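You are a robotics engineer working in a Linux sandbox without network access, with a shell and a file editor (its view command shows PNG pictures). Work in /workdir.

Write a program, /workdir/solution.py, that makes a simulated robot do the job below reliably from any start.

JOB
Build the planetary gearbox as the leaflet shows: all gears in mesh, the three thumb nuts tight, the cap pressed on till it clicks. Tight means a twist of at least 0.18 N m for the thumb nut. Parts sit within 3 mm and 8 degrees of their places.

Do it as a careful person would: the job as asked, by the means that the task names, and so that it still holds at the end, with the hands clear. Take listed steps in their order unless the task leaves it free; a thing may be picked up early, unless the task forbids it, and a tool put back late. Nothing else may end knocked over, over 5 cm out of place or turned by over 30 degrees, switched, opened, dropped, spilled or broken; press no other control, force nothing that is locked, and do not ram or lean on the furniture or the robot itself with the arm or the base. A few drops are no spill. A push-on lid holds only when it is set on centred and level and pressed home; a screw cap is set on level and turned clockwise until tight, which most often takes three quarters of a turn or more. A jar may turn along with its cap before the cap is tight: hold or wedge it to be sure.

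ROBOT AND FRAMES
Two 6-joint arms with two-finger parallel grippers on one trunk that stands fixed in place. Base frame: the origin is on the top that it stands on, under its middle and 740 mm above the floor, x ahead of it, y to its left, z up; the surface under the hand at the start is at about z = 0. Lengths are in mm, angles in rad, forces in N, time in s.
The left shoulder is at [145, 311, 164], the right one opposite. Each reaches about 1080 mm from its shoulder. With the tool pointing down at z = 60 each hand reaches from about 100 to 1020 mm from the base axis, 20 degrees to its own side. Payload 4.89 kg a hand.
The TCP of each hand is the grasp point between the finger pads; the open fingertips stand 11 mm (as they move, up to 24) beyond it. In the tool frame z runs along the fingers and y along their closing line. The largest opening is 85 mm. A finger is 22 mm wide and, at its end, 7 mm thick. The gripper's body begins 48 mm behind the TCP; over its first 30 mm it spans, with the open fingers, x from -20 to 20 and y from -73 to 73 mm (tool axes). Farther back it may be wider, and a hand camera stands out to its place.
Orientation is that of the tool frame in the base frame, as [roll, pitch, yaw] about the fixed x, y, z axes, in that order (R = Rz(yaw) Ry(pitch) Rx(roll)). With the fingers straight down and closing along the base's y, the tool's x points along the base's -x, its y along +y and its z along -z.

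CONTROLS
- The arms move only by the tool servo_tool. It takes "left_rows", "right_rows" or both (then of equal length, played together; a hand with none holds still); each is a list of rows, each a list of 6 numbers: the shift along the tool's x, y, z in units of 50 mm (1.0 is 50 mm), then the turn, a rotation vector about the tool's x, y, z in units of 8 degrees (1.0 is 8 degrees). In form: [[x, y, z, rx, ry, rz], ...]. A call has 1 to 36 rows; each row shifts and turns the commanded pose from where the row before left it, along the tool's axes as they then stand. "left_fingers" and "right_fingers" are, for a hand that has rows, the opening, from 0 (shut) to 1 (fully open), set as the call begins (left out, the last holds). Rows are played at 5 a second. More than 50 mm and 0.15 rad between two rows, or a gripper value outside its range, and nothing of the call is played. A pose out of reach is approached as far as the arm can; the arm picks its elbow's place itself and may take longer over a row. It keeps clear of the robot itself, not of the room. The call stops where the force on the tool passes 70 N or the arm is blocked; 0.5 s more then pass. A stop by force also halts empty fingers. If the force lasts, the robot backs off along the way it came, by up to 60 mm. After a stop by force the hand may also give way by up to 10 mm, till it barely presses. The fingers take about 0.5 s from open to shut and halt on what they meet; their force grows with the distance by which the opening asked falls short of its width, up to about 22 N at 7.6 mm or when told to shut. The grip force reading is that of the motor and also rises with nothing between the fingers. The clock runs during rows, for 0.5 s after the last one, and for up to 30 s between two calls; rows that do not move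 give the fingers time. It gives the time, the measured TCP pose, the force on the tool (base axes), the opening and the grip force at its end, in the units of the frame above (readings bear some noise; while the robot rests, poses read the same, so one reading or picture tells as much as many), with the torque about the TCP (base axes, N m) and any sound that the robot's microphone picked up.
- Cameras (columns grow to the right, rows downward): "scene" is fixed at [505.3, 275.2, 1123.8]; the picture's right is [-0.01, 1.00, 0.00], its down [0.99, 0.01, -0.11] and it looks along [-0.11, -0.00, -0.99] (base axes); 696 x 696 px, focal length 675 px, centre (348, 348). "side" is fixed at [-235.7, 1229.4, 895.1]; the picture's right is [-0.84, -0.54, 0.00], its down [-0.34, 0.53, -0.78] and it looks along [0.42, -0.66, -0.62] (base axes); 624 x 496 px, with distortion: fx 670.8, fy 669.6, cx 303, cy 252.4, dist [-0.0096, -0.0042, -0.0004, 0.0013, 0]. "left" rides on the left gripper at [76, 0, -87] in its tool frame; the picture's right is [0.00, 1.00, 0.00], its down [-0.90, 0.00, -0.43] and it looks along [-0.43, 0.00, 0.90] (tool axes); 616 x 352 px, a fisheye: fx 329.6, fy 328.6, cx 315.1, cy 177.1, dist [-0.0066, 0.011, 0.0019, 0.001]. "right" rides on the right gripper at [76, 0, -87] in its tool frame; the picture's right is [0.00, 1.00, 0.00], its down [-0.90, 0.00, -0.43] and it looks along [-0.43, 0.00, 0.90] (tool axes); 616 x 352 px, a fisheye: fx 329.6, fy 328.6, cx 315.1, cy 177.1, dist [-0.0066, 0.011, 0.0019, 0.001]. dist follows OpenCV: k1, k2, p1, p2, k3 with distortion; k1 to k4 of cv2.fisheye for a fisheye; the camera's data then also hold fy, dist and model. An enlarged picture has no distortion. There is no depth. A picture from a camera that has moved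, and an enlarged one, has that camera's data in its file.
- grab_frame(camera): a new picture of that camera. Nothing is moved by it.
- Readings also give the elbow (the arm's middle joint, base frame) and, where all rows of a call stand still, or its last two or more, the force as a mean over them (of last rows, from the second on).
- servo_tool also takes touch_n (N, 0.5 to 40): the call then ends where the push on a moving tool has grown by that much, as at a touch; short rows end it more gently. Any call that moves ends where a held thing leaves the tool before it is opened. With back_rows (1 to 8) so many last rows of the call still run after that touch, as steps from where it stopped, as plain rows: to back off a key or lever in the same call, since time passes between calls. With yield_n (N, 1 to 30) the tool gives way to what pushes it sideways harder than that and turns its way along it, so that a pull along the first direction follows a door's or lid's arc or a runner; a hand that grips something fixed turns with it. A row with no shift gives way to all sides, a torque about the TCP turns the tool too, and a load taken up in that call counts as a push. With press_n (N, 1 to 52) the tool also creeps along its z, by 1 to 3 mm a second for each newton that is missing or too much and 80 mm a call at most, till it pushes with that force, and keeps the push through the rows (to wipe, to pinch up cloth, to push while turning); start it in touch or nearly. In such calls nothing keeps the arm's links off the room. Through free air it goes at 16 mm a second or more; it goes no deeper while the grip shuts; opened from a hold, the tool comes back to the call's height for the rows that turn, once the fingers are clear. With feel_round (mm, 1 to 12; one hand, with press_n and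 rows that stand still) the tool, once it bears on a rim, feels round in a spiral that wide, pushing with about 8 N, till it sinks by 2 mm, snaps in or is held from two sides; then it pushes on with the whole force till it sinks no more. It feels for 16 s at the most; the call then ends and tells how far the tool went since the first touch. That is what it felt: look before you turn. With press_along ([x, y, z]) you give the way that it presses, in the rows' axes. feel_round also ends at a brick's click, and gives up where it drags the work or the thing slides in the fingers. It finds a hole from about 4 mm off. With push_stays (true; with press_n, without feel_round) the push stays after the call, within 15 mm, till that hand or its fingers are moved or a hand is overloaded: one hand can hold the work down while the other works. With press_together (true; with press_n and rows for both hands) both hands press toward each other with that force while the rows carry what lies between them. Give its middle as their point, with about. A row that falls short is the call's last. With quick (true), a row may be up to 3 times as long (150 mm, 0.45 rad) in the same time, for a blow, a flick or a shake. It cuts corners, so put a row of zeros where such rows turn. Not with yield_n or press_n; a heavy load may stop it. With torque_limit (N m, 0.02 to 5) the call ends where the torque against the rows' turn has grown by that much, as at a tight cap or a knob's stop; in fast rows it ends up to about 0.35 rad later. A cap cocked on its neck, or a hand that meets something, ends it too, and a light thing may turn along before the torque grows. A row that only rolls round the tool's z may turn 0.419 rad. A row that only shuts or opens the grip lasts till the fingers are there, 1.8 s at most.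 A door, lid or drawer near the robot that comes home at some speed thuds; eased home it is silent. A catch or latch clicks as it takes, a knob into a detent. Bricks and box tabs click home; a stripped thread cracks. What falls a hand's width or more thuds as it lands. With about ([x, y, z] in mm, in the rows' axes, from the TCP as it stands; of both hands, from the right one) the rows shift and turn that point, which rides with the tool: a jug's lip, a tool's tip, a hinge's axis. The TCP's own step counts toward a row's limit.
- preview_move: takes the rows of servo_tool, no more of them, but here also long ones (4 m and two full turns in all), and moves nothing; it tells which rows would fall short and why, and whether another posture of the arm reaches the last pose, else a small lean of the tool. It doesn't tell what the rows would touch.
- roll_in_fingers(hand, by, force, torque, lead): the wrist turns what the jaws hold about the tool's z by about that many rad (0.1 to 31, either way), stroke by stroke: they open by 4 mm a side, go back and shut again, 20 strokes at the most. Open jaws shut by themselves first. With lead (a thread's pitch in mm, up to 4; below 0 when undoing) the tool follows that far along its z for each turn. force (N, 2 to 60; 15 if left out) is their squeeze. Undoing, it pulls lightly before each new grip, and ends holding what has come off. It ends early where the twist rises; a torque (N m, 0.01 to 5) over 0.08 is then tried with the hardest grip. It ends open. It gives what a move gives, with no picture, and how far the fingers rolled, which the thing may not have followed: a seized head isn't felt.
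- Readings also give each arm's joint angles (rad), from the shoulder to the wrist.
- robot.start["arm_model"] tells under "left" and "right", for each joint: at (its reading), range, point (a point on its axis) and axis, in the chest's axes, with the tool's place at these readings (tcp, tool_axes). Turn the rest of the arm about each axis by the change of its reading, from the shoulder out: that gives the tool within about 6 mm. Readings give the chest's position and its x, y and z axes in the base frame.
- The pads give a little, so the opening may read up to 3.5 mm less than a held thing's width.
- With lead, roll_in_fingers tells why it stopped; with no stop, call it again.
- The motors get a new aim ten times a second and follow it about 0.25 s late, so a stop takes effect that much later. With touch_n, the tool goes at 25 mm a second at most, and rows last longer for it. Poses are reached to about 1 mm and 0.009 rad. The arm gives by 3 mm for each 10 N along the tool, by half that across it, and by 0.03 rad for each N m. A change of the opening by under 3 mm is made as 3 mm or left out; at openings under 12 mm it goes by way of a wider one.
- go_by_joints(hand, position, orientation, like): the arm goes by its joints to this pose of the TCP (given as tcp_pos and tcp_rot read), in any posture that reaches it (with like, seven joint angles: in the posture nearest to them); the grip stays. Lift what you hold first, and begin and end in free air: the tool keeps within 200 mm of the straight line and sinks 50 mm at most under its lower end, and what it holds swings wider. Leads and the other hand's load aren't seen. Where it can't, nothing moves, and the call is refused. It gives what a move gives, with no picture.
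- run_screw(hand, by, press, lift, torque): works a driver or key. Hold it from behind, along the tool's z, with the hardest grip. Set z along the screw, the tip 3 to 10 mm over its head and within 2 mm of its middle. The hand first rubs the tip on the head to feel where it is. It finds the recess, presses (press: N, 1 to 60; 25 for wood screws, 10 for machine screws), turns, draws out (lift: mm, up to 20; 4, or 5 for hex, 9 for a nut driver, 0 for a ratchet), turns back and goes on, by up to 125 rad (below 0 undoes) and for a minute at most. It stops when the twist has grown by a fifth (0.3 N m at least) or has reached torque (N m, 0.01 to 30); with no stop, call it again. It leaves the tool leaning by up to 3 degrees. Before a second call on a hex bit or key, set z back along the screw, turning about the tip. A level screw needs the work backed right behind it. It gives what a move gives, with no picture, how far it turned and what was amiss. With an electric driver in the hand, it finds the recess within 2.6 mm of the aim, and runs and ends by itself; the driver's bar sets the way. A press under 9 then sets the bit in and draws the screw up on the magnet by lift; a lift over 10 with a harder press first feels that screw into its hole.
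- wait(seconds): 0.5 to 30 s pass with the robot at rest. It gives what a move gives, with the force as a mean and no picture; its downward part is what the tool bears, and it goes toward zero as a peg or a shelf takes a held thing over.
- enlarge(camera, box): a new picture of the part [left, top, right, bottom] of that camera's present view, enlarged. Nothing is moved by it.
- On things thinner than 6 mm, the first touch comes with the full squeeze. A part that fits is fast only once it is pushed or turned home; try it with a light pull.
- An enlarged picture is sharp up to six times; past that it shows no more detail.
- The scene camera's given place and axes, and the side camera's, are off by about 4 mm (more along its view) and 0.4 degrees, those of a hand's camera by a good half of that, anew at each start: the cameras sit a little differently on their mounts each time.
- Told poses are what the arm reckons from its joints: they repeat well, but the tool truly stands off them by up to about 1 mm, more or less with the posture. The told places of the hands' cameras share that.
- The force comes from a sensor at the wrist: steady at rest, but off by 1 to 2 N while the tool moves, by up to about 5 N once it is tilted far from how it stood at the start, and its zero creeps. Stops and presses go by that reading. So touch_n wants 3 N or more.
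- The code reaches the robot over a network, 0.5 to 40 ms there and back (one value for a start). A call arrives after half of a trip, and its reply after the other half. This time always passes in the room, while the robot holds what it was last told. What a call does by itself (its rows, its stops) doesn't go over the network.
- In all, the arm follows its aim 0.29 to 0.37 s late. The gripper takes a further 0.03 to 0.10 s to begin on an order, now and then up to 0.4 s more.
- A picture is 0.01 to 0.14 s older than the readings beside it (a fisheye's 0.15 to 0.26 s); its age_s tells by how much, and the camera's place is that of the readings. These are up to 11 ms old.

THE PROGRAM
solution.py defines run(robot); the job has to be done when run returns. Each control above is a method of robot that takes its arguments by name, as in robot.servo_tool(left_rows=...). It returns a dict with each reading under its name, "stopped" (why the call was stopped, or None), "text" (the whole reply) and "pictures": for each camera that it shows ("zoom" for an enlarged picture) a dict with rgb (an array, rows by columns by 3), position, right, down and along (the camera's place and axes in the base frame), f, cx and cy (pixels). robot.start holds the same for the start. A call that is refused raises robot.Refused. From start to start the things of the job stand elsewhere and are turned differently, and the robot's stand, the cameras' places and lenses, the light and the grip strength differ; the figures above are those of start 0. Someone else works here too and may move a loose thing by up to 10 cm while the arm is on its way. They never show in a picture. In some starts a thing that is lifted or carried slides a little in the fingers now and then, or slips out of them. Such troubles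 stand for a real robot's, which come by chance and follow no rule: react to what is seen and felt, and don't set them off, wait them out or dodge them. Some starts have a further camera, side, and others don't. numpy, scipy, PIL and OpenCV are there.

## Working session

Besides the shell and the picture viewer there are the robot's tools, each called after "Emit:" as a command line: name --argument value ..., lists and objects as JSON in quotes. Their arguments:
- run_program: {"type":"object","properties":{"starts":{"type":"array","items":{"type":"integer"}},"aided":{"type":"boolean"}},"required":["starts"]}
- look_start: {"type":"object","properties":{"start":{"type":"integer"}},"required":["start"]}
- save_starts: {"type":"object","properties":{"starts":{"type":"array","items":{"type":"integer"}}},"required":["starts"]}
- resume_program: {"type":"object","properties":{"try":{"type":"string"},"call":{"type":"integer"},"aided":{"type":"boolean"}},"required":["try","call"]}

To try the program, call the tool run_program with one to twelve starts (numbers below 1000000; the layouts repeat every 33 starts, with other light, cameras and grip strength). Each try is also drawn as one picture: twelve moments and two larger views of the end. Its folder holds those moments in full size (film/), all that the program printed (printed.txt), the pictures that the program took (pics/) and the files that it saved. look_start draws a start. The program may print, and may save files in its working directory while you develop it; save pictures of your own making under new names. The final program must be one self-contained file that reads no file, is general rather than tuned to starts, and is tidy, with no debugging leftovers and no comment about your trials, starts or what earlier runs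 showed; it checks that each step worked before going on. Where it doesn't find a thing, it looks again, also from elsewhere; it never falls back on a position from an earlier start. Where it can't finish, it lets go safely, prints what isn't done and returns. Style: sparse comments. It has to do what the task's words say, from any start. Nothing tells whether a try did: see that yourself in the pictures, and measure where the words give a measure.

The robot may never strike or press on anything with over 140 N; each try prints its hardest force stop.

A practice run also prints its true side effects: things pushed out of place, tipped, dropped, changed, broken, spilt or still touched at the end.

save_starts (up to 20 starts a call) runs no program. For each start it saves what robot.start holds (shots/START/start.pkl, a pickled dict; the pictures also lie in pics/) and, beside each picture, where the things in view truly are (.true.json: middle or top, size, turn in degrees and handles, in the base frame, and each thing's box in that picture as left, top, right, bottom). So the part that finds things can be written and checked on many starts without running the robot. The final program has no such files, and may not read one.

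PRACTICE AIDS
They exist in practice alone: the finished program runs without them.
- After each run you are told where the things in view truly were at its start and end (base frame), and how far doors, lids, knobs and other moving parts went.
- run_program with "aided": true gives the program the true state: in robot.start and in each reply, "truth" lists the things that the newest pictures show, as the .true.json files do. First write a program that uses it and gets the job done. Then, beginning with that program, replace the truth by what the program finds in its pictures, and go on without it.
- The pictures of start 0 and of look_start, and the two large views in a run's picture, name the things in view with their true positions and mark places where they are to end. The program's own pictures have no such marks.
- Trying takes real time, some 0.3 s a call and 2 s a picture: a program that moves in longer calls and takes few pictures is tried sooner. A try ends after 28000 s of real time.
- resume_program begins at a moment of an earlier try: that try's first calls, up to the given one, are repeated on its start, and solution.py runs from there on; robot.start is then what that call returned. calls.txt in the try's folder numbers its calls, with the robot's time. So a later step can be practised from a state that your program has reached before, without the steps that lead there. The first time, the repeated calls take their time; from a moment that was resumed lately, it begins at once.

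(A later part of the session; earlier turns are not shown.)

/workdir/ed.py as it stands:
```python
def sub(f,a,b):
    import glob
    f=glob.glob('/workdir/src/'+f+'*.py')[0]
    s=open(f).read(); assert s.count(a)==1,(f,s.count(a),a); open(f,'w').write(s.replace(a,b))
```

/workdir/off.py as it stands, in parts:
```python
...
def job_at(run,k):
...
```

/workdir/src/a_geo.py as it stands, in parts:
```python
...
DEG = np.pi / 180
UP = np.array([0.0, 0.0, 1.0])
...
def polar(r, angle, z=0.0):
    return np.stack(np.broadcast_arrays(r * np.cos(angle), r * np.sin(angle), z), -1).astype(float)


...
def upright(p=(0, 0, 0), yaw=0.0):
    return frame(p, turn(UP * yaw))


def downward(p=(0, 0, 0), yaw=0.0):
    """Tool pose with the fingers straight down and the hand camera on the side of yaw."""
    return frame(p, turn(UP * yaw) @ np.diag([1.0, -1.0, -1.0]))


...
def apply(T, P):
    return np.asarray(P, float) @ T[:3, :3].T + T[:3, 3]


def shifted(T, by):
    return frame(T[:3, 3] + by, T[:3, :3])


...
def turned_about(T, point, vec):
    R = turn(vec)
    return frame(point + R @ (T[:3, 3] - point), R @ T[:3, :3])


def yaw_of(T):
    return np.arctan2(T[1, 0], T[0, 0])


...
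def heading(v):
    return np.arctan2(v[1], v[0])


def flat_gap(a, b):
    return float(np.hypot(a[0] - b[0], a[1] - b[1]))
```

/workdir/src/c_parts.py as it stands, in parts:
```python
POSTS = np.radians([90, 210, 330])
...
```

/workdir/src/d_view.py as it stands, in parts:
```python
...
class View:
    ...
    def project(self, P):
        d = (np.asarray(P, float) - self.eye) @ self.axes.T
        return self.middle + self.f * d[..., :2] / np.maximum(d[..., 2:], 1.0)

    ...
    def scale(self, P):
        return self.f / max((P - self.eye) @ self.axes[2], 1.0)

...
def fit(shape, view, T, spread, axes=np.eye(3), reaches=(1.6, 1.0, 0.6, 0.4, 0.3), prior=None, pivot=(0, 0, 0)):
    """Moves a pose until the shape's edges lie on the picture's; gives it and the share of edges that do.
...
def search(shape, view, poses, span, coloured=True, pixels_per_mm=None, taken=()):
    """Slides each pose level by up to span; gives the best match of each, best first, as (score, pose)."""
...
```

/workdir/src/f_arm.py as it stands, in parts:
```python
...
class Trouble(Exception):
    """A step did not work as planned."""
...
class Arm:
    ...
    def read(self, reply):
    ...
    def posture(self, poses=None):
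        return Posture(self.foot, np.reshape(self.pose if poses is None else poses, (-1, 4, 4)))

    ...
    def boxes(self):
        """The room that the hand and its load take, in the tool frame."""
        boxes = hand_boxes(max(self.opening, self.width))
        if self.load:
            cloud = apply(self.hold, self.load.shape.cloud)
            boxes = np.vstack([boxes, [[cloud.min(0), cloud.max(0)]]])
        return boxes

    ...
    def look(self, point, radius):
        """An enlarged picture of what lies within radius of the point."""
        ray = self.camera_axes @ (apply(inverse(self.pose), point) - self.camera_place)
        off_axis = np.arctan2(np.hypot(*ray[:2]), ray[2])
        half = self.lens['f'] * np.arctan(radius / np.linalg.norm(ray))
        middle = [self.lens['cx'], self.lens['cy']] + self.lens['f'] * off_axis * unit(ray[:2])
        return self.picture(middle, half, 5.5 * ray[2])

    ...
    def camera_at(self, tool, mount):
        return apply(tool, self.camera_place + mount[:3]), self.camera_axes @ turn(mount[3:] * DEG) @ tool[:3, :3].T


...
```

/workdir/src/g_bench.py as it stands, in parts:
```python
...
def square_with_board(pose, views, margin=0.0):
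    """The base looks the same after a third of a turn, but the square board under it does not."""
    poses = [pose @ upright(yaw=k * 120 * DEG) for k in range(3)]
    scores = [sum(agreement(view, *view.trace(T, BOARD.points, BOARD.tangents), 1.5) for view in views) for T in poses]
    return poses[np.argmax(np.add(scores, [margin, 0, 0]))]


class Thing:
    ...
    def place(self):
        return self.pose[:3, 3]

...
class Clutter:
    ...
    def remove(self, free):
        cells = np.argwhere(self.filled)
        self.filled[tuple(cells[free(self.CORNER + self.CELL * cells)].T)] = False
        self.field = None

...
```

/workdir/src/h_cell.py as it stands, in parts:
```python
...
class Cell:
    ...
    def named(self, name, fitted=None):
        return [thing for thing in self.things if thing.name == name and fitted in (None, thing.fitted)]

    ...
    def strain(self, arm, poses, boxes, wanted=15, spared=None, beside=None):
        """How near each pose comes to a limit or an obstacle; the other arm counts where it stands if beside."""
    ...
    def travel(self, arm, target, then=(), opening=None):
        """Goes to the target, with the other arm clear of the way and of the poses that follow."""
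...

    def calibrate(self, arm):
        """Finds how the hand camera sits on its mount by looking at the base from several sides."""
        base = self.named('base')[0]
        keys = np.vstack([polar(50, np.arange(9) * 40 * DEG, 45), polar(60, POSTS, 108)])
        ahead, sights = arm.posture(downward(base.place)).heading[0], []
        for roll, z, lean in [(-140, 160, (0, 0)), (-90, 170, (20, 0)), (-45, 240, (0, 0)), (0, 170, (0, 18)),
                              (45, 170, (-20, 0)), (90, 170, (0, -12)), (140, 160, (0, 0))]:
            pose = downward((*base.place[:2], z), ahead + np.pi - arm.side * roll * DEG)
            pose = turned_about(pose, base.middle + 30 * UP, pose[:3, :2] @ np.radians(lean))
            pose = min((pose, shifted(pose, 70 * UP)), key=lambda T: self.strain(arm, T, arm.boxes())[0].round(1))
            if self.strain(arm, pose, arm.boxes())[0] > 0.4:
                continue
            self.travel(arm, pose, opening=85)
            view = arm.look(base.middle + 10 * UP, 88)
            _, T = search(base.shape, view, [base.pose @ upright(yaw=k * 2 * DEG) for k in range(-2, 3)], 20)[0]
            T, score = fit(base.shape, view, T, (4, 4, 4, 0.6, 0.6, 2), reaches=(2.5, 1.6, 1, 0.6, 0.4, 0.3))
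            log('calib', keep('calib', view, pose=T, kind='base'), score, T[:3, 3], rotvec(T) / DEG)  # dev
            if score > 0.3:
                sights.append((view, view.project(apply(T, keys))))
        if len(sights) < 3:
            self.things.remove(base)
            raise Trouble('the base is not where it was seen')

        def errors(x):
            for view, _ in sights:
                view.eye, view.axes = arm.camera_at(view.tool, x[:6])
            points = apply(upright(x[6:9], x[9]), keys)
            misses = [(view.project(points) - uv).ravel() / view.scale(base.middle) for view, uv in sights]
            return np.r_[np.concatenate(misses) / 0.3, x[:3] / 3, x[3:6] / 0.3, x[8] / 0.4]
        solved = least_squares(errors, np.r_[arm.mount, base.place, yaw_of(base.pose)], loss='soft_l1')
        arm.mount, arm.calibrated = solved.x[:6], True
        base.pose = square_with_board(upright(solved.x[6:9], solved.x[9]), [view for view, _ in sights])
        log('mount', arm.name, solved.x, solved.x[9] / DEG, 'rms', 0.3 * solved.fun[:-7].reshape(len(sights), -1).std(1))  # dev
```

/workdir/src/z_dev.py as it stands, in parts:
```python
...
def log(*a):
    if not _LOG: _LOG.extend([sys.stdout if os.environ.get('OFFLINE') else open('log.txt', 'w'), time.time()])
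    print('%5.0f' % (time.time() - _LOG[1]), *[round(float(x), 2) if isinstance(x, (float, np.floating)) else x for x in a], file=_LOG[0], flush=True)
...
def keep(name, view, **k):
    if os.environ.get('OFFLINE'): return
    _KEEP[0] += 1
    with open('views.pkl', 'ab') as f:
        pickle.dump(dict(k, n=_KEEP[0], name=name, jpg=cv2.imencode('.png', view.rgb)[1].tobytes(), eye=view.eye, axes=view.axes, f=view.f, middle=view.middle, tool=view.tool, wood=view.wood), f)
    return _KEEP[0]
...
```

View /workdir/view/m.png

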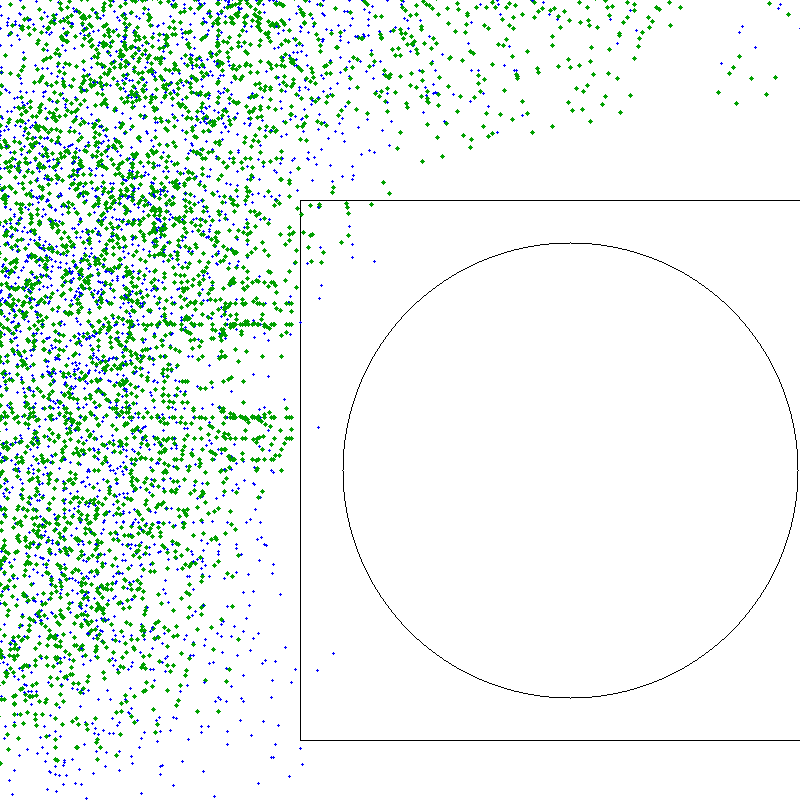

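```bash
cd /workdir && grep -h "calib\|mount" runs/025_start38/log.txt | cut -c1-220; echo; grep -h " mount" runs/0{18,19,21,25}*/log.txt | cut -c7-200 | awk '{print}' | tail -50
```

```text
  224 calib 46 0.88 [261.52  52.65  -6.64] [ 0.12  0.24 30.08]
  229 calib 47 0.59 [264.58  52.13  -4.27] [-0.3   0.6  29.74]
  235 calib 48 0.86 [268.25  52.85  -6.41] [ 0.1  -0.17 30.08]
  241 calib 49 0.89 [267.23  50.87  -7.1 ] [-0.04 -0.17 30.01]
  249 calib 50 0.5 [268.23  48.75  -2.08] [-0.49 -0.09 31.46]
  255 calib 51 0.49 [265.22  46.5   -2.7 ] [ 0.04  0.69 29.55]
  263 calib 52 0.88 [261.19  47.1   -6.56] [-0.15  0.27 30.01]
  263 mount left [  1.66  -2.59  -5.04  -0.07  -0.29   0.2  264.75  49.95  -1.09   0.53] 30.27 rms [0.25 0.62 0.21 0.21 1.24 0.94 0.25]
  280 calib 53 0.85 [266.1   46.8    5.32] [  0.04  -0.17 -89.78]
  285 calib 54 0.86 [269.08  49.85   5.21] [  0.06   0.07 -89.88]
  291 calib 55 0.86 [268.31  50.68   5.68] [  0.    -0.04 -89.75]
  296 calib 56 0.87 [267.97  53.48   4.59] [ -0.05  -0.02 -89.81]
  304 calib 57 0.86 [266.55  53.12   5.23] [  0.01   0.13 -89.78]
  310 calib 58 0.67 [262.38  52.02   4.25] [  0.36   0.8  -90.44]
  318 calib 59 0.87 [262.7   48.91   5.82] [ -0.04  -0.05 -89.89]
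  318 mount right [  2.83  -0.22   5.23  -0.05  -0.04   0.01 265.45  49.88   0.21  -1.57] -89.83 rms [0.07 0.06 0.1  0.09 0.07 0.69 0.09]

mount left [ -0.25  -1.65  -3.6    0.02  -0.02   0.15 210.83 -38.18   0.14   0.61] 35.04 rms [0.05 0.07 0.08 0.05 0.04 0.05 0.09]
mount right [ -2.56  -3.9    1.77  -0.23   0.01  -0.11 210.66 -38.38   0.46  -1.48] -84.8 rms [0.07 0.03 0.05 0.04 0.15 0.05 0.08]
mount left [ -0.19  -1.95  -2.72  -0.07  -0.18   0.06 155.12   0.59   0.51   0.38] 21.74 rms [0.14 0.1  0.07 0.05 0.13 0.12 0.07]
mount right [ -1.2   -2.41   1.21  -0.44   0.12  -0.05 154.87   0.55   0.37  -1.71] -97.97 rms [0.12 0.06 0.19 0.12 0.12 0.09 0.18]
mount left [ -1.91  -0.84   0.49  -0.17  -0.08   0.06 298.02  20.06  -0.19   0.6 ] 34.27 rms [0.12 0.14 0.05 0.08 0.1  0.07 0.05]
mount right [  1.36   1.77  -2.64   0.17  -0.05   0.04 298.18  19.71   0.56  -1.49] -85.64 rms [0.04 0.09 0.05 0.04 0.05 0.09 0.08]
mount left [ -3.22  -1.12   3.24  -0.14  -0.2   -0.42 315.75  99.78   0.61   0.51] 29.28 rms [0.19 0.13 0.07 0.05 0.29 0.29 0.62]
mount right [ -1.07  -2.01   2.4    0.03  -0.08   0.06 314.92 100.12  -0.06  -1.57] -89.89 rms [0.07 0.05 0.06 0.07 0.15 0.09 0.04]
mount left [ -1.43   0.18  -0.54   0.01   0.13   0.09 302.5  278.35   0.48   0.51] 29.18 rms [0.15 0.08 0.1  0.11 0.09 0.12]
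mount right [  0.26   1.48   3.73   0.05  -0.1    0.13 302.52 278.79   0.22  -1.59] -90.83 rms [0.07 0.05 0.08 0.08 0.06 0.04 0.11]
mount left [ -0.81  -1.94  -1.08   0.04  -0.01  -0.14 311.26  18.33  -0.05   0.49] 28.02 rms [0.07 0.1  0.02 0.1  0.1  0.08 0.12]
mount right [  1.7   -2.38   0.79   0.25  -0.18   0.17 312.61  17.25   0.42  -1.6 ] -91.61 rms [0.13 0.18 0.07 0.04 0.13 0.05 0.11]
mount left [ -2.88  -1.59  -0.21  -0.08  -0.11  -0.14 315.03 298.31   0.94   0.5 ] 28.51 rms [0.12 0.11 0.13 0.09 0.15 0.12]
mount right [  0.03   1.5    0.24   0.03  -0.05   0.08 315.19 298.21   0.62  -1.59] -91.37 rms [0.05 0.12 0.12 0.1  0.08 0.07]
mount left [ -1.91  -2.46  -0.06   0.02   0.2    0.02 166.66 -41.88   0.59   1.98] 113.17 rms [0.12 0.06 0.05 0.05 0.08 0.12 0.04]
mount right [  2.65  -0.53  -1.48   0.    -0.18  -0.23 166.54 -41.8    0.33  -0.12] -6.79 rms [0.08 0.21 0.04 0.1  0.05 0.13 0.11]
mount left [  1.02   0.3   -4.16  -0.19  -0.15  -0.17 392.41  24.07   0.3    0.56] 32.01 rms [0.06 0.03 0.03 0.09 0.15 0.07 0.09]
mount right [ -3.91  -2.56   4.97  -0.03   0.13   0.13 391.3   24.13  -0.05   2.65] 151.99 rms [0.13 0.56 0.15 0.12 0.54 0.11 0.4 ]
mount left [ -0.63   1.    -3.36  -0.15  -0.09  -0.04 358.26 -71.9    0.11   0.46] 26.32 rms [0.06 0.04 0.06 0.05 0.04 0.14 0.12]
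mount right [  1.74   0.98   2.3    0.06   0.31   0.14 358.18 -71.87   0.58   0.46] 26.56 rms [0.01 0.07 0.06 0.08 0.1  0.07 0.1 ]
mount left [ -0.13  -1.74  -1.35   0.11  -0.01   0.33 318.51  12.32   0.37   0.51] 29.26 rms [0.05 0.08 0.06 0.1  0.12 0.08 0.12]
mount right [ -2.08   0.58   4.24  -0.19   0.09   0.71 319.14  12.42   0.43  -1.58] -90.74 rms [0.22 0.08 0.09 0.06 0.24 0.09 0.1 ]
mount left [  0.87   2.07  -2.22  -0.09  -0.04   0.02 315.27 -99.86   0.67   0.52] 30.06 rms [0.04 0.08 0.07 0.02 0.06 0.07 0.12]
mount right [ -0.86   1.27   0.55  -0.01  -0.13  -0.31 315.4  -99.79   0.84  -1.57] -89.85 rms [0.13 0.05 0.05 0.03 0.15 0.04 0.02]
mount left [ -0.56   1.82  -1.25  -0.33   0.25  -0.1  210.89 -38.64   0.27   0.61] 35.11 rms [0.1  0.08 0.03 0.04 0.07 0.11 0.07]
mount right [  1.91  -0.44  -3.18   0.13  -0.13   0.2  210.73 -38.25   0.44  -1.48] -84.75 rms [0.12 0.04 0.03 0.05 0.09 0.09 0.05]
mount left [  2.04   0.32  -3.62  -0.11  -0.08  -0.18 320.06  90.75   0.2    0.54] 30.99 rms [0.13 0.05 0.08 0.03 0.05 0.08 0.1 ]
mount right [  1.88   0.84   2.35  -0.16  -0.16   0.3  319.61  90.71   0.27  -1.55] -88.73 rms [0.09 0.08 0.16 0.08 0.08 0.06 0.07]
mount left [  1.22  -0.91  -0.83   0.31  -0.01   0.15 323.77  63.07   0.87   0.65] 37.14 rms [0.1  0.04 0.12 0.11 0.2  0.08 0.1 ]
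mount right [  1.91  -0.96   0.88   0.03  -0.16  -0.09 323.61  63.16   0.11  -1.45] -82.93 rms [0.05 0.07 0.04 0.03 0.1  0.15 0.08]
mount left [  2.54  -1.12  -4.31   0.09  -0.13   0.05 411.38 -10.34  -0.33   0.36] 20.62 rms [0.08 0.08 0.09 0.08 0.1  0.89 0.13]
mount right [  0.12  -0.33   2.36  -0.11  -0.06  -0.38 411.84  -9.83   1.1    0.36] 20.48 rms [0.09 0.1  0.08 0.1  0.11 0.24 0.1 ]
mount left [  1.66  -2.59  -5.04  -0.07  -0.29   0.2  264.75  49.95  -1.09   0.53] 30.27 rms [0.25 0.62 0.21 0.21 1.24 0.94 0.25]
mount right [  2.83  -0.22   5.23  -0.05  -0.04   0.01 265.45  49.88   0.21  -1.57] -89.83 rms [0.07 0.06 0.1  0.09 0.07 0.69 0.09]
mount left [ -1.31  -2.61  -2.51  -0.04  -0.32   0.26 317.25 -96.51   0.94   1.64] 94.04 rms [0.09 0.14 0.12 0.08 0.17 0.06 0.1 ]
mount right [  3.04   0.65  -2.84  -0.08  -0.14   0.2  317.69 -96.59   0.25   1.64] 93.99 rms [0.13 0.07 0.11 0.11 0.11 0.11 0.13]
mount left [ -0.41  -2.     2.62  -0.14   0.07   0.1  369.78  17.19   0.43   0.75] 42.73 rms [0.07 0.13 0.12 0.09 0.08 1.4  0.16]
mount right [ -1.58  -0.71   3.88  -0.09  -0.09  -0.33 368.83  17.53   0.24  -1.35] -77.43 rms [0.06 0.06 0.04 0.05 0.07 0.09 0.07]
mount left [ -2.58  -0.31  -3.82  -0.13   0.19   0.4  306.25 198.74   0.67   0.48] 27.38 rms [0.1  0.11 0.08 0.06 0.14 0.06 0.1 ]
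mount right [ -1.48  -1.15   1.73   0.03   0.02   0.26 306.35 198.9    0.41  -1.62] -92.73 rms [0.14 0.15 0.09 0.13 0.05 0.1  0.07]
mount left [ -0.36   2.33  -0.68  -0.06   0.06  -0.12 236.48 178.26   0.5    0.54] 31.11 rms [0.1  0.08 0.08 0.06 0.07 0.13 0.1 ]
mount right [  1.94  -0.22  -1.12  -0.04  -0.27   0.13 237.01 178.22   0.55  -1.56] -89.1 rms [0.11 0.09 0.09 0.17 0.04 0.03 0.15]
mount left [  0.36   1.44   4.09   0.03  -0.16   0.01 317.69  46.38  -0.25   0.51] 29.07 rms [0.08 0.06 0.08 0.07 0.1  0.03 0.11]
mount right [  2.26   0.1    0.5   -0.08  -0.19   0.02 318.32  46.81   0.67  -1.59] -91.13 rms [0.08 0.08 0.1  0.13 0.07 0.03 0.11]
mount left [ -0.84   0.72   1.15   0.03  -0.07   0.21 272.26 144.14   0.22   0.57] 32.6 rms [0.14 0.15 0.07 0.07 0.18 0.12 0.11]
mount right [ -0.03   1.01  -0.08   0.31   0.07   0.25 272.4  143.75  -0.02  -1.52] -87.35 rms [0.2  0.14 0.07 0.04 0.07 0.08 0.15]
mount left [ -1.63  -1.2    3.93  -0.25   0.08  -0.26 294.42  -8.19   0.04   0.4 ] 23.05 rms [0.1  0.04 0.07 0.12 1.07 0.28 0.32]
mount right [ -1.62  -0.57   0.48   0.05   0.05  -0.   294.93  -8.35   0.5   -1.69] -96.67 rms [0.05 0.09 0.08 0.09 0.1  0.05 0.1 ]
mount left [  0.25   3.06  -0.59   0.01  -0.07   0.1  200.28  97.75   0.25   0.5 ] 28.39 rms [0.07 0.06 0.07 0.04 0.13 0.11 0.11]
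mount right [  4.61  -2.8   -2.39   0.04   0.19  -0.17 199.88  97.94   0.45  -1.6 ] -91.45 rms [0.11 0.12 0.08 0.06 0.08 0.1  0.16]
```

```bash
cd /workdir && PYTHONPATH=. python3 - <<'EOF'
from ed import sub
s=open('src/h_cell.py').read()
i=s.index('    def calibrate(self, arm):')
s=s[:i]+'''    def calibrate(self, arm):
        """Finds how the hand camera sits on its mount by looking at the base from several sides."""
        base = self.named('base')[0]
        ahead, views = arm.posture(downward(base.place)).heading[0], []
        for roll, z, lean in [(-140, 160, (0, 0)), (-90, 170, (20, 0)), (-45, 240, (0, 0)), (0, 170, (0, 18)),
                              (45, 170, (-20, 0)), (90, 170, (0, -12)), (140, 160, (0, 0))]:
            pose = downward((*base.place[:2], z), ahead + np.pi - arm.side * roll * DEG)
            pose = turned_about(pose, base.middle + 30 * UP, pose[:3, :2] @ np.radians(lean))
            pose = min((pose, shifted(pose, 70 * UP)), key=lambda T: self.strain(arm, T, arm.boxes())[0].round(1))
            if self.strain(arm, pose, arm.boxes())[0] < 0.4:
                self.travel(arm, pose, opening=85)
                views.append(arm.look(base.middle + 10 * UP, 88))
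                keep('calib', views[-1], pose=base.pose, kind='base')  # dev
        for span in (20, 2):
            self.solve_mount(arm, base, views, span)
        base.pose, arm.calibrated = square_with_board(base.pose, views), True

    def solve_mount(self, arm, base, views, span):
        """Sets the camera's mount and the base's pose so that the views agree."""
        keys = np.vstack([polar(50, np.arange(9) * 40 * DEG, 45), polar(60, POSTS, 108)])
        turns, fits = [upright(yaw=k * 2 * DEG) for k in range(-2, 3)], []
        for view in views:
            guesses = [search(base.shape, view, shifted(base.pose, z * UP) @ turns, span)[0][1] for z in (-5, 0, 5)]
            fits.append(max((fit(base.shape, view, T, (4, 4, 4, 0.6, 0.6, 2)) for T in [base.pose, *guesses]),
                            key=lambda result: result[1]))
        least = max(0.3, np.median([score for _, score in fits] or 0) - 0.15)
        sights = [(view, view.project(apply(T, keys))) for view, (T, score) in zip(views, fits) if score > least]
        if len(sights) < 3:
            self.things.remove(base)
            raise Trouble('the base is not where it was seen')

        def errors(x):
            for view in views:
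                view.eye, view.axes = arm.camera_at(view.tool, x[:6])
            points = apply(upright(x[6:9], x[9]), keys)
            misses = [(view.project(points) - uv).ravel() / view.scale(base.middle) for view, uv in sights]
            return np.r_[np.concatenate(misses) / 0.3, x[:3] / 3, x[3:6] / 0.3, x[8] / 0.4]
        solved = least_squares(errors, np.r_[arm.mount, base.place, yaw_of(base.pose)], loss='soft_l1')
        arm.mount, base.pose = solved.x[:6], upright(solved.x[6:9], solved.x[9])
        log('mount', arm.name, solved.x, 'scores', np.array([score for _, score in fits]), 'rms', 0.3 * solved.fun[:-7].reshape(len(sights), -1).std(1))  # dev
'''
open('src/h_cell.py','w').write(s)
EOF
cat > t.py <<'EOF'
from off import *
for run in sys.argv[1:]:
    job=job_at(run,0); vs=views(run); cal=[v for v in vs if v.name=='calib']
    first=[v.d['pose'] for v in vs if v.name=='examine' and v.d['kind']=='base']
    base=job.named('base')[0]; base.pose=min(first,key=lambda T:flat_gap(T[:3,3],base.place))
    L=[l for l in open(f'runs/{run}/log.txt') if ' calib ' in l or ' mount ' in l]
    n=[k for k,l in enumerate(L) if ' mount ' in l][0]
    print(run)
    for arm,v in zip(job.arms,(cal[:n],cal[n:])):
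        print('   old',arm.mount); arm.mount=np.zeros(6)
        for span in (20,2): job.solve_mount(arm,base,v,span)
EOF
OFFLINE=1 python3 t.py 025_start38 025_start36 025_start40 025_start49 021_start47 021_start32 2>&1 | cut -c1-220
```

```text
025_start38
   old [ 1.66 -2.59 -5.04 -0.07 -0.29  0.2 ]
    0 mount left [  2.75  -2.06  -7.15  -0.2   -0.16   0.16 264.73  49.71   0.34   0.53] scores [0.88 0.87 0.86 0.89 0.86 0.85 0.88] rms [0.05 0.08 0.04 0.04 0.07 0.06 0.04]
    2 mount left [  2.76  -2.07  -7.08  -0.21  -0.15   0.17 264.74  49.71   0.31   0.53] scores [0.88 0.87 0.86 0.89 0.86 0.85 0.88] rms [0.06 0.07 0.04 0.03 0.07 0.07 0.04]
   old [ 2.83 -0.22  5.23 -0.05 -0.04  0.01]
    4 mount right [  3.15  -0.33   5.21  -0.02   0.07   0.04 265.51  49.97   0.68   0.53] scores [0.87 0.86 0.86 0.87 0.86 0.85 0.87] rms [0.07 0.06 0.07 0.04 0.04 0.12 0.05]
    5 mount right [  3.1   -0.33   5.25  -0.02   0.06   0.04 265.5   49.97   0.66   0.53] scores [0.87 0.86 0.86 0.87 0.86 0.85 0.87] rms [0.09 0.05 0.07 0.04 0.04 0.12 0.05]
025_start36
   old [ 2.54 -1.12 -4.31  0.09 -0.13  0.05]
    8 mount left [  2.71  -1.11  -4.6    0.07  -0.11   0.06 411.35 -10.39  -0.16   0.36] scores [0.87 0.85 0.86 0.86 0.85 0.83 0.86] rms [0.06 0.04 0.08 0.06 0.09 0.08 0.11]
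    9 mount left [  2.71  -1.14  -4.6    0.08  -0.11   0.07 411.34 -10.39  -0.15   0.36] scores [0.87 0.85 0.86 0.86 0.85 0.83 0.86] rms [0.06 0.05 0.08 0.06 0.09 0.08 0.11]
   old [ 0.12 -0.33  2.36 -0.11 -0.06 -0.38]
   11 mount right [  0.05  -0.11   2.42  -0.14  -0.06  -0.44 411.87  -9.83   1.1    0.36] scores [0.87 0.87 0.87 0.89 0.85 0.83 0.87] rms [0.08 0.11 0.07 0.11 0.07 0.09 0.09]
   13 mount right [  0.07  -0.09   2.45  -0.15  -0.06  -0.43 411.87  -9.83   1.1    0.36] scores [0.87 0.87 0.87 0.89 0.85 0.83 0.88] rms [0.08 0.11 0.07 0.11 0.07 0.09 0.09]
025_start40
   old [-0.41 -2.    2.62 -0.14  0.07  0.1 ]
   15 mount left [ -0.35  -1.78   2.41  -0.17   0.08   0.04 369.71  17.17   0.67   0.75] scores [0.88 0.87 0.86 0.89 0.87 0.86 0.89] rms [0.07 0.11 0.11 0.07 0.06 0.06 0.1 ]
   17 mount left [ -0.34  -1.79   2.45  -0.17   0.08   0.04 369.71  17.18   0.65   0.75] scores [0.88 0.87 0.86 0.89 0.87 0.86 0.89] rms [0.06 0.11 0.12 0.06 0.06 0.06 0.08]
   old [-1.58 -0.71  3.88 -0.09 -0.09 -0.33]
   19 mount right [ -1.58  -0.75   3.91  -0.09  -0.1   -0.32 368.83  17.53   0.21   0.74] scores [0.88 0.87 0.87 0.88 0.87 0.86 0.88] rms [0.05 0.06 0.04 0.05 0.07 0.1  0.07]
   21 mount right [ -1.58  -0.67   3.9   -0.1   -0.09  -0.35 368.83  17.53   0.25   0.74] scores [0.88 0.87 0.87 0.88 0.87 0.86 0.88] rms [0.05 0.06 0.04 0.04 0.06 0.09 0.07]
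025_start49
   old [-1.63 -1.2   3.93 -0.25  0.08 -0.26]
   24 mount left [ -1.35  -1.3    4.25  -0.24   0.17  -0.24 294.41  -8.23   0.01   0.4 ] scores [0.86 0.83 0.85 0.87 0.68 0.82 0.87] rms [0.06 0.05 0.06 0.05 0.21 0.04]
   26 mount left [ -1.17  -1.23   4.22  -0.27   0.2   -0.21 294.36  -8.25   0.11   0.4 ] scores [0.86 0.83 0.85 0.87 0.84 0.85 0.87] rms [0.05 0.05 0.05 0.06 0.08 0.11 0.04]
   old [-1.62 -0.57  0.48  0.05  0.05 -0.  ]
   27 mount right [ -1.67  -0.59   0.45   0.06   0.04  -0.01 294.94  -8.35   0.53   0.41] scores [0.86 0.84 0.84 0.86 0.84 0.83 0.85] rms [0.06 0.08 0.08 0.09 0.11 0.06 0.18]
   29 mount right [ -1.63  -0.56   0.44   0.05   0.05  -0.   294.94  -8.35   0.52   0.41] scores [0.86 0.84 0.84 0.86 0.84 0.83 0.85] rms [0.06 0.09 0.08 0.09 0.1  0.05 0.1 ]
021_start47
   old [ 1.02  0.3  -4.16 -0.19 -0.15 -0.17]
   32 mount left [  1.02   0.31  -4.13  -0.2   -0.15  -0.16 392.41  24.07   0.29   0.56] scores [0.86 0.81 0.86 0.86 0.84 0.82 0.87] rms [0.06 0.04 0.04 0.08 0.15 0.07 0.09]
   34 mount left [  1.02   0.3   -4.19  -0.19  -0.15  -0.16 392.41  24.06   0.31   0.56] scores [0.86 0.81 0.85 0.86 0.84 0.82 0.87] rms [0.05 0.03 0.03 0.08 0.15 0.07 0.09]
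   old [-3.91 -2.56  4.97 -0.03  0.13  0.13]
   36 mount right [ -3.23  -2.4    4.99  -0.07   0.31   0.13 391.38  24.08   0.4    0.56] scores [0.87 0.85 0.87 0.88 0.86 0.85 0.89] rms [0.07 0.16 0.12 0.05 0.07 0.14 0.09]
   37 mount right [ -3.15  -2.42   4.99  -0.08   0.34   0.16 391.39  24.09   0.47   0.56] scores [0.87 0.84 0.87 0.88 0.86 0.86 0.89] rms [0.06 0.14 0.1  0.05 0.07 0.09 0.09]
021_start32
   old [-3.22 -1.12  3.24 -0.14 -0.2  -0.42]
   40 mount left [ -2.94  -1.54   3.34  -0.13  -0.12  -0.21 315.72  99.68   0.88   0.51] scores [0.88 0.84 0.86 0.87 0.86 0.64 0.88] rms [0.15 0.08 0.09 0.14 0.25 0.11]
   42 mount left [ -2.73  -1.19   3.47  -0.15  -0.07  -0.37 315.68  99.72   0.81   0.51] scores [0.88 0.84 0.87 0.87 0.86 0.85 0.89] rms [0.13 0.11 0.12 0.12 0.24 0.21 0.18]
   old [-1.07 -2.01  2.4   0.03 -0.08  0.06]
   44 mount right [ -1.05  -2.03   2.41   0.04  -0.07   0.05 314.93 100.12  -0.04   0.52] scores [0.84 0.83 0.83 0.85 0.84 0.82 0.84] rms [0.07 0.05 0.06 0.06 0.15 0.12 0.03]
   45 mount right [ -1.03  -1.96   2.45   0.02  -0.06   0.05 314.92 100.12  -0.02   0.53] scores [0.85 0.83 0.83 0.85 0.84 0.82 0.84] rms [0.06 0.05 0.06 0.08 0.14 0.1  0.03]
```

```bash
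cd /workdir; grep -n "force on the tool pass\|blocked\|passed" runs/025_start35/log.txt runs/025_start38/log.txt | cut -c1-330; n=$(grep -n "passed\|blocked" runs/025_start35/log.txt | head -1 | cut -d: -f1); sed -n "$((n-22)),$((n+6))p" runs/025_start35/log.txt | cut -c1-230
```

```text
runs/025_start35/log.txt:895: 3199   play left 6 {'press_n': 48} [289.7 111.2 140.4] err [ 0.42 -1.06 -0.67] F [-0.4  1.1  0.1] w 18.5 stopped in row 6 (left hand): the force on the tool passed its limit at 70 N (the readings are from after the stop); the commanded pose is now the measured one stops so far: 1, the hardest at 70 
runs/025_start35/log.txt:999: 3654   play right 28 {'right_fingers': 0.44} [308.4 142.2 134.6] err [-0.24 -1.49 43.87] F [ 0.3  2.5 -0.3] w 48.5 stopped in row 25 (right hand): the force on the tool passed its limit at 79 N (the readings are from after the stop); the commanded pose is now the measured one stops so far: 2, the ha
runs/025_start35/log.txt:1000: 3654 TROUBLE the right arm did not get there: stopped in row 25 (right hand): the force on the tool passed its limit at 79 N (the readings are from after the stop); the commanded pose is now the measured one
runs/025_start38/log.txt:735: 2000   play right 4 {'right_fingers': 0.0} [129.6 -62.1  39. ] err [-0.05  0.33  3.17] F [0.8 0.  2.8] w 0.0 stopped in row 2 (right hand): the force on the tool passed its limit at 70 N (the readings are from after the stop); the commanded pose is now the measured one stops so far: 1, the hardest a
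 3007   stroke 16.58 [-0.08 -0.02  0.01] [-1.2  4.6  1.6] 25.2
 3018   play left 17 {'left_fingers': 0.38705882352941173} [289.3 111.7 134.1] err [ 0.07 -0.46 -1.43] F [-0.6  0.4 -0.3] w 33.5  
 3046   play left 17 {'torque_limit': 0.075, 'left_fingers': 0.25176470588235295} [289.6 112.  133. ] err [ 0.36 -0.15 -1.01] F [2.3 0.8 1.5] w 25.5  
 3046   stroke 22.34 [-0.09 -0.08 -0.01] [2.3 0.8 1.5] 25.5
 3052   play left 17 {'left_fingers': 0.38705882352941173} [289.1 112.1 132.5] err [-0.14 -0.05 -2.11] F [-0.5  0.7 -0.6] w 33.5  
 3085   play left 17 {'torque_limit': 0.075, 'left_fingers': 0.25176470588235295} [289.7 112.  131.8] err [ 0.46 -0.15 -1.3 ] F [-1.5  0.8  2.2] w 25.2  
 3085   stroke 28.1 [ 0.11 -0.04  0.  ] [-1.5  0.8  2.2] 25.2
 3092   play left 17 {'left_fingers': 0.38705882352941173} [289.7 111.8 131.7] err [ 0.46 -0.35 -2.  ] F [-0.4  0.5 -0.4] w 33.5  
 3118   play left 17 {'torque_limit': 0.075, 'left_fingers': 0.25176470588235295} [289.7 112.2 130.8] err [ 0.45  0.06 -1.38] F [1.3 5.  1.6] w 25.2  
 3118   stroke 33.86 [-0.07 -0.04  0.02] [1.3 5.  1.6] 25.2
 3131   play left 17 {'left_fingers': 0.38705882352941173} [289.4 111.9 130.5] err [ 0.15 -0.24 -2.28] F [ 0.1  0.8 -0.4] w 33.5  
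 3161   play left 17 {'torque_limit': 0.075, 'left_fingers': 0.25176470588235295} [288.4 112.9 130.3] err [-0.85  0.76 -0.96] F [-0.2  1.6  0.5] w 25.5 stopped in row 10 (left hand): the torque grew by the amount asked; the comman
 3161   stroke end 36.65 [-0.15  0.08 -0.04] [-0.2  1.6  0.5] 25.5
 3164   play left 3 {'left_fingers': 0.38705882352941173} [289.7 111.8 131.8] err [ 0.45 -0.34 -0.54] F [-0.2  0.8 -0.6] w 33.2  
 3166   seat nutyaw 7.99 z 98.85 score 0.89 hand -163.18
 3169   play left 4 {'left_fingers': 0.3635294117647059} [289.7 111.8 131.8] err [ 0.4  -0.3  -0.47] F [-0.1  0.9 -0.6] w 30.5  
 3172   play left 8 {} [289.3 112.1 181.9] err [-0.05  0.04 -0.31] F [-0.1  0.6 -0.7] w 30.5  
 3174 gearbox 341 0.8 [325.35  64.31   0.53] -83.12 moved [-0.35  0.68 -0.2 ]
 3177 inspect 342 nut 0.9 [ 0.06 -0.11  0.27] 0.24 level 0.9 [ 0.13 -0.18  0.  ]
 3179   play left 4 {'left_fingers': 0.2} [289.1 112.1 165.3] err [-0.24 -0.2  -0.1 ] F [0.2 0.6 0. ] w 17.2  
 3181   play left 4 {'touch_n': 6} [289.2 112.1 148.7] err [-0.14 -0.2   0.3 ] F [-0.6  0.6 -0.2] w 17.2  
 3187   play left 9 {'touch_n': 5} [288.9 112.  141. ] err [-0.44 -0.3   4.6 ] F [0.1 0.8 0.4] w 17.5 stopped in row 9 (left hand): the force on the tool changed by as much as was asked; the commanded pose now lies on the row's li
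 3199   play left 6 {'press_n': 48} [289.7 111.2 140.4] err [ 0.42 -1.06 -0.67] F [-0.4  1.1  0.1] w 18.5 stopped in row 6 (left hand): the force on the tool passed its limit at 70 N (the readings are from after the stop); the com
 3199   pushed [ 0.36 -1.1   0.  ] 
 3210   play left 2 {'press_n': 48} [288.4 111.  140. ] err [-1.24 -0.37 -0.37] F [-8.4  3.4 31. ] w 18.8  stops so far: 1, the hardest at 70 N
 3210   twist [0.03 0.21 0.03] [-8.4  3.4 31. ] 18.8
 3218   play left 2 {'press_n': 48} [288.  110.2 140.8] err [-0.36 -1.64 10.1 ] F [-1.  -0.1  2.7] w 16.8 stopped in row 2 (left hand): the held thing left the tool; the commanded pose is now the measured one stops so far: 1, the 
 3218   twist [-0.06 -0.06 -0.01] [-1.  -0.1  2.7] 16.8
 3223   play left 2 {'press_n': 48} [287.7 111.3 140.7] err [-0.15  1.12  0.71] F [-8.1  7.3 36. ] w 18.0  stops so far: 1, the hardest at 70 N
```

```bash
cd /workdir && sed -n 900,935p runs/025_start35/log.txt | cut -c1-170; echo; sed -n 722,737p runs/025_start38/log.txt | cut -c1-200; echo; grep -h "tight \[" -B0 runs/025*/log.txt runs/024*/log.txt | cut -c1-200
```

```text
 3218   twist [-0.06 -0.06 -0.01] [-1.  -0.1  2.7] 16.8
 3223   play left 2 {'press_n': 48} [287.7 111.3 140.7] err [-0.15  1.12  0.71] F [-8.1  7.3 36. ] w 18.0  stops so far: 1, the hardest at 70 N
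 3223   twist [ 0.26 -0.06  0.15] [-8.1  7.3 36. ] 18.0
 3231   play left 2 {'press_n': 48} [287.6 111.7 140.5] err [ 0.95  0.46 10.61] F [-8.   8.3 45.1] w 18.5  stops so far: 1, the hardest at 70 N
 3231   twist [ 0.27 -0.05  0.13] [-8.   8.3 45.1] 18.5
 3239   play left 2 {'press_n': 48} [287.7 111.8 140.4] err [ 2.23 -0.67 13.46] F [-5.   5.5 46.9] w 18.5  stops so far: 1, the hardest at 70 N
 3239   twist [0.15 0.01 0.18] [-5.   5.5 46.9] 18.5
 3245   play left 2 {'press_n': 48} [287.4 112.  140.4] err [ 2.67 -1.3  14.11] F [-2.   2.3 46. ] w 18.0  stops so far: 1, the hardest at 70 N
 3245   twist [ 0.11 -0.09  0.26] [-2.   2.3 46. ] 18.0
 3252   play left 2 {'press_n': 48} [287.3 112.3 140.4] err [ 2.88 -1.34 13.85] F [-3.   3.3 48.7] w 18.0  stops so far: 1, the hardest at 70 N
 3252   twist [ 0.12 -0.08  0.29] [-3.   3.3 48.7] 18.0
 3258   play left 2 {'press_n': 48} [287.2 112.  140.3] err [ 3.21 -2.13 14.58] F [-1.4 -0.5 47.5] w 18.5  stops so far: 1, the hardest at 70 N
 3258   twist [-0.03  0.12  0.3 ] [-1.4 -0.5 47.5] 18.5
 3269   play left 2 {'press_n': 48} [285.5 111.3 140.1] err [ 1.73 -2.76 14.1 ] F [-5.1 -2.6 48.1] w 18.5  stops so far: 1, the hardest at 70 N
 3269   twist [0.11 0.17 0.08] [-5.1 -2.6 48.1] 18.5
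 3281   play left 2 {'press_n': 48} [283.7 111.4 139.5] err [ 0.69 -2.26 13.87] F [-8.2 -2.3 46.4] w 18.8  stops so far: 1, the hardest at 70 N
 3281   twist [0.17 0.15 0.03] [-8.2 -2.3 46.4] 18.8
 3287   play left 2 {'press_n': 48} [281.9 111.3 139.3] err [ 0.12 -2.02 13.75] F [-10.    0.8  46.9] w 19.5  stops so far: 1, the hardest at 70 N
 3287   twist [0.25 0.18 0.26] [-10.    0.8  46.9] 19.5
 3295   play left 2 {'press_n': 48} [280.3 112.  139.3] err [ 0.02 -1.44 14.07] F [-11.9   0.5  47.5] w 19.2  stops so far: 1, the hardest at 70 N
 3295   twist [0.34 0.23 0.27] [-11.9   0.5  47.5] 19.2
 3302   play left 2 {'press_n': 48} [278.6 113.4 139.1] err [ 0.1  -0.11 14.07] F [-11.9   6.8  48.7] w 20.0  stops so far: 1, the hardest at 70 N
 3302   twist [0.36 0.16 0.36] [-11.9   6.8  48.7] 20.0
 3308   play left 2 {'press_n': 48} [277.2 114.4 138.8] err [ 0.49 -0.13 14.31] F [-9.2  6.8 48.7] w 20.0  stops so far: 1, the hardest at 70 N
 3308   twist [ 0.39 -0.01  0.36] [-9.2  6.8 48.7] 20.0
 3319   play left 2 {'press_n': 48} [276.5 116.  138.7] err [ 1.17  0.45 14.54] F [-6.4  8.3 48. ] w 19.5  stops so far: 1, the hardest at 70 N
 3319   twist [ 0.3  -0.2   0.12] [-6.4  8.3 48. ] 19.5
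 3321   tight [0.03 0.15 0.13 0.18 0.26 0.29 0.3  0.08 0.03 0.26 0.27 0.36 0.36 0.12] nutyaw 8.02 z 105.71 score 0.18 hand -15.18
 3330   play left 5 {} [282.  112.6 140.8] err [-7.34  0.3  -4.6 ] F [0.5 1.3 0. ] w 17.2 stopped in row 4 (left hand): the held thing left the tool; the commanded pose i
 3336   play left 8 {} [288.9 112.6 185.3] err [-0.44  0.3  -0.1 ] F [-0.5  0.8 -0.8] w 17.2  stops so far: 1, the hardest at 70 N
 3338 gearbox 344 0.8 [325.46  64.47   0.68] -83.23 moved [0.11 0.16 0.15]
 3341 inspect 345 nut 0.91 [-0.04 -0.03  0.24] 0.19 level 0.92 [-0.11 -0.04  0.  ]
 3341 === STEP 16 nut call 826
 3341 fetch nut left [429.2    0.77   5.93] cost 15.0 unavoidable 0.12 [np.float64(15.0), np.float64(15.82)]
 3341 bring out nut left 2.44 [ 12.25 -29.56   0.  ]
 3341 travel left [441.88  19.56  96.64] yaw -143.76 extra 0.0 44

 1944 travel left [215.1  -3.9 330. ] yaw 180.0 extra 0.0 4
 1946   play left 6 {'left_fingers': 1.0} [215.3  -3.9 329.9] err [ 0.2  0.  -0.1] F [ 1.   0.4 -0.3] w 84.7  
 1951 examine 218 left [128.48 -58.74  40.  ] [('base', 0.21), ('lid', 0.62)] [128.67 -62.83   0.11] 27.28
 1951 fetch lid right [128.67 -62.83   0.11] cost 0.11 unavoidable 0.09 [np.float64(0.12), np.float64(0.11)]
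 1951 travel right [128.67 -62.83  97.55] yaw 27.28 extra 0.0 67
 1951 park left 0.0 [507.   565.24 390.  ]
 1960   play left 22 {} [505.8 565.9 389.7] err [-1.2   0.66 -0.3 ] F [0.4 0.3 0.3] w 84.7  
 1970   play right 36 {'right_fingers': 0.6} [ 304.6 -242.4  226.2] err [ 0.29 -0.56 -0.15] F [1.2 0.9 1.7] w 50.8  
 1980   play right 33 {'right_fingers': 0.6} [128.5 -63.4  98. ] err [-0.17 -0.57  0.45] F [1.2 0.2 1.9] w 50.8  
 1985 locate 220 lid 0.59 0.52 moved [0.2  0.06 3.1 ] free z 5.09 tilt 0.22 [128.86 -62.77   3.21] 27.05
 1990   play right 14 {'touch_n': 6} [130.1 -63.   53. ] err [ 0.56 -0.53  0.36] F [0.8 0.6 2.4] w 50.8  
 1994 locate 221 lid 0.51 0.26 moved [-2.02 -1.12 -4.1 ] free z 5.08 tilt 0.16 [127.58 -63.49   0.98] 26.6
 1998   play right 8 {'touch_n': 6} [129.2 -62.4  35.9] err [-0.52  0.04  1.47] F [1.2 0.8 2.7] w 50.8 stopped in row 8 (right hand): the force on the tool changed by as much as was asked; the command
 2000   play right 4 {'right_fingers': 0.0} [129.6 -62.1  39. ] err [-0.05  0.33  3.17] F [0.8 0.  2.8] w 0.0 stopped in row 2 (right hand): the force on the tool passed its limit at 70 N (the reading
 2003   play right 3 {'right_fingers': 0.6} [129.6 -62.1  38.9] err [ 0.   0.  -0.1] F [1.4 0.5 1.8] w 50.8  stops so far: 1, the hardest at 70 N
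 2003 TROUBLE the fingers missed the lid

 2796   tight [0.1  0.18 0.19 0.09 0.29 0.07 0.17 0.28 0.21 0.31 0.4 ] nutyaw 14.19 z 94.55 score 0.19 hand -121.98
--
 3321   tight [0.03 0.15 0.13 0.18 0.26 0.29 0.3  0.08 0.03 0.26 0.27 0.36 0.36 0.12] nutyaw 8.02 z 105.71 score 0.18 hand -15.18
--
 1603   tight [0.05 0.01 0.05 0.12 0.16 0.13 0.18 0.34 0.42 0.1  0.37] nutyaw 21.6 z 99.11 score 0.85 hand -122.5
--
 2047   tight [-0.03  0.1   0.06  0.1   0.09  0.14  0.36  0.36  0.08  0.26  0.3 ] nutyaw 5.38 z 98.65 score 0.41 hand -107.31
--
 2579   tight [ 0.03  0.04 -0.03  0.02  0.04  0.04  0.02  0.03  0.02  0.03  0.02  0.05  0.01  0.02  0.04] nutyaw 1.84 z 100.15 score 0.88 hand -80.39
--
 2831   tight [0.19 0.29 0.37 0.44 0.32] nutyaw 27.25 z 98.97 score 0.79 hand 176.36
--
 1723   tight [-0.08  0.15  0.16  0.03  0.2   0.33  0.32  0.06  0.42] nutyaw 44.31 z 98.64 score 0.85 hand -153.32
--
 2252   tight [0.1  0.18 0.09 0.25 0.31 0.18 0.39 0.41] nutyaw 28.1 z 98.91 score 0.89 hand -167.99
--
 2758   tight [-0.06  0.27  0.36  0.44  0.16  0.31] nutyaw 33.95 z 99.19 score 0.88 hand -168.79
--
  117   tight [0.1  0.21 0.19 0.3  0.33] nutyaw 0.29 z 98.76 score 0.89 hand -141.46
--
  465   tight [] nutyaw 8.88 z 99.5 score 0.69 hand 154.01
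--
  592   tight [ 0.11  0.   -0.1   0.19  0.32  0.41] nutyaw 21.8 z 98.54 score 0.79 hand -152.29
```

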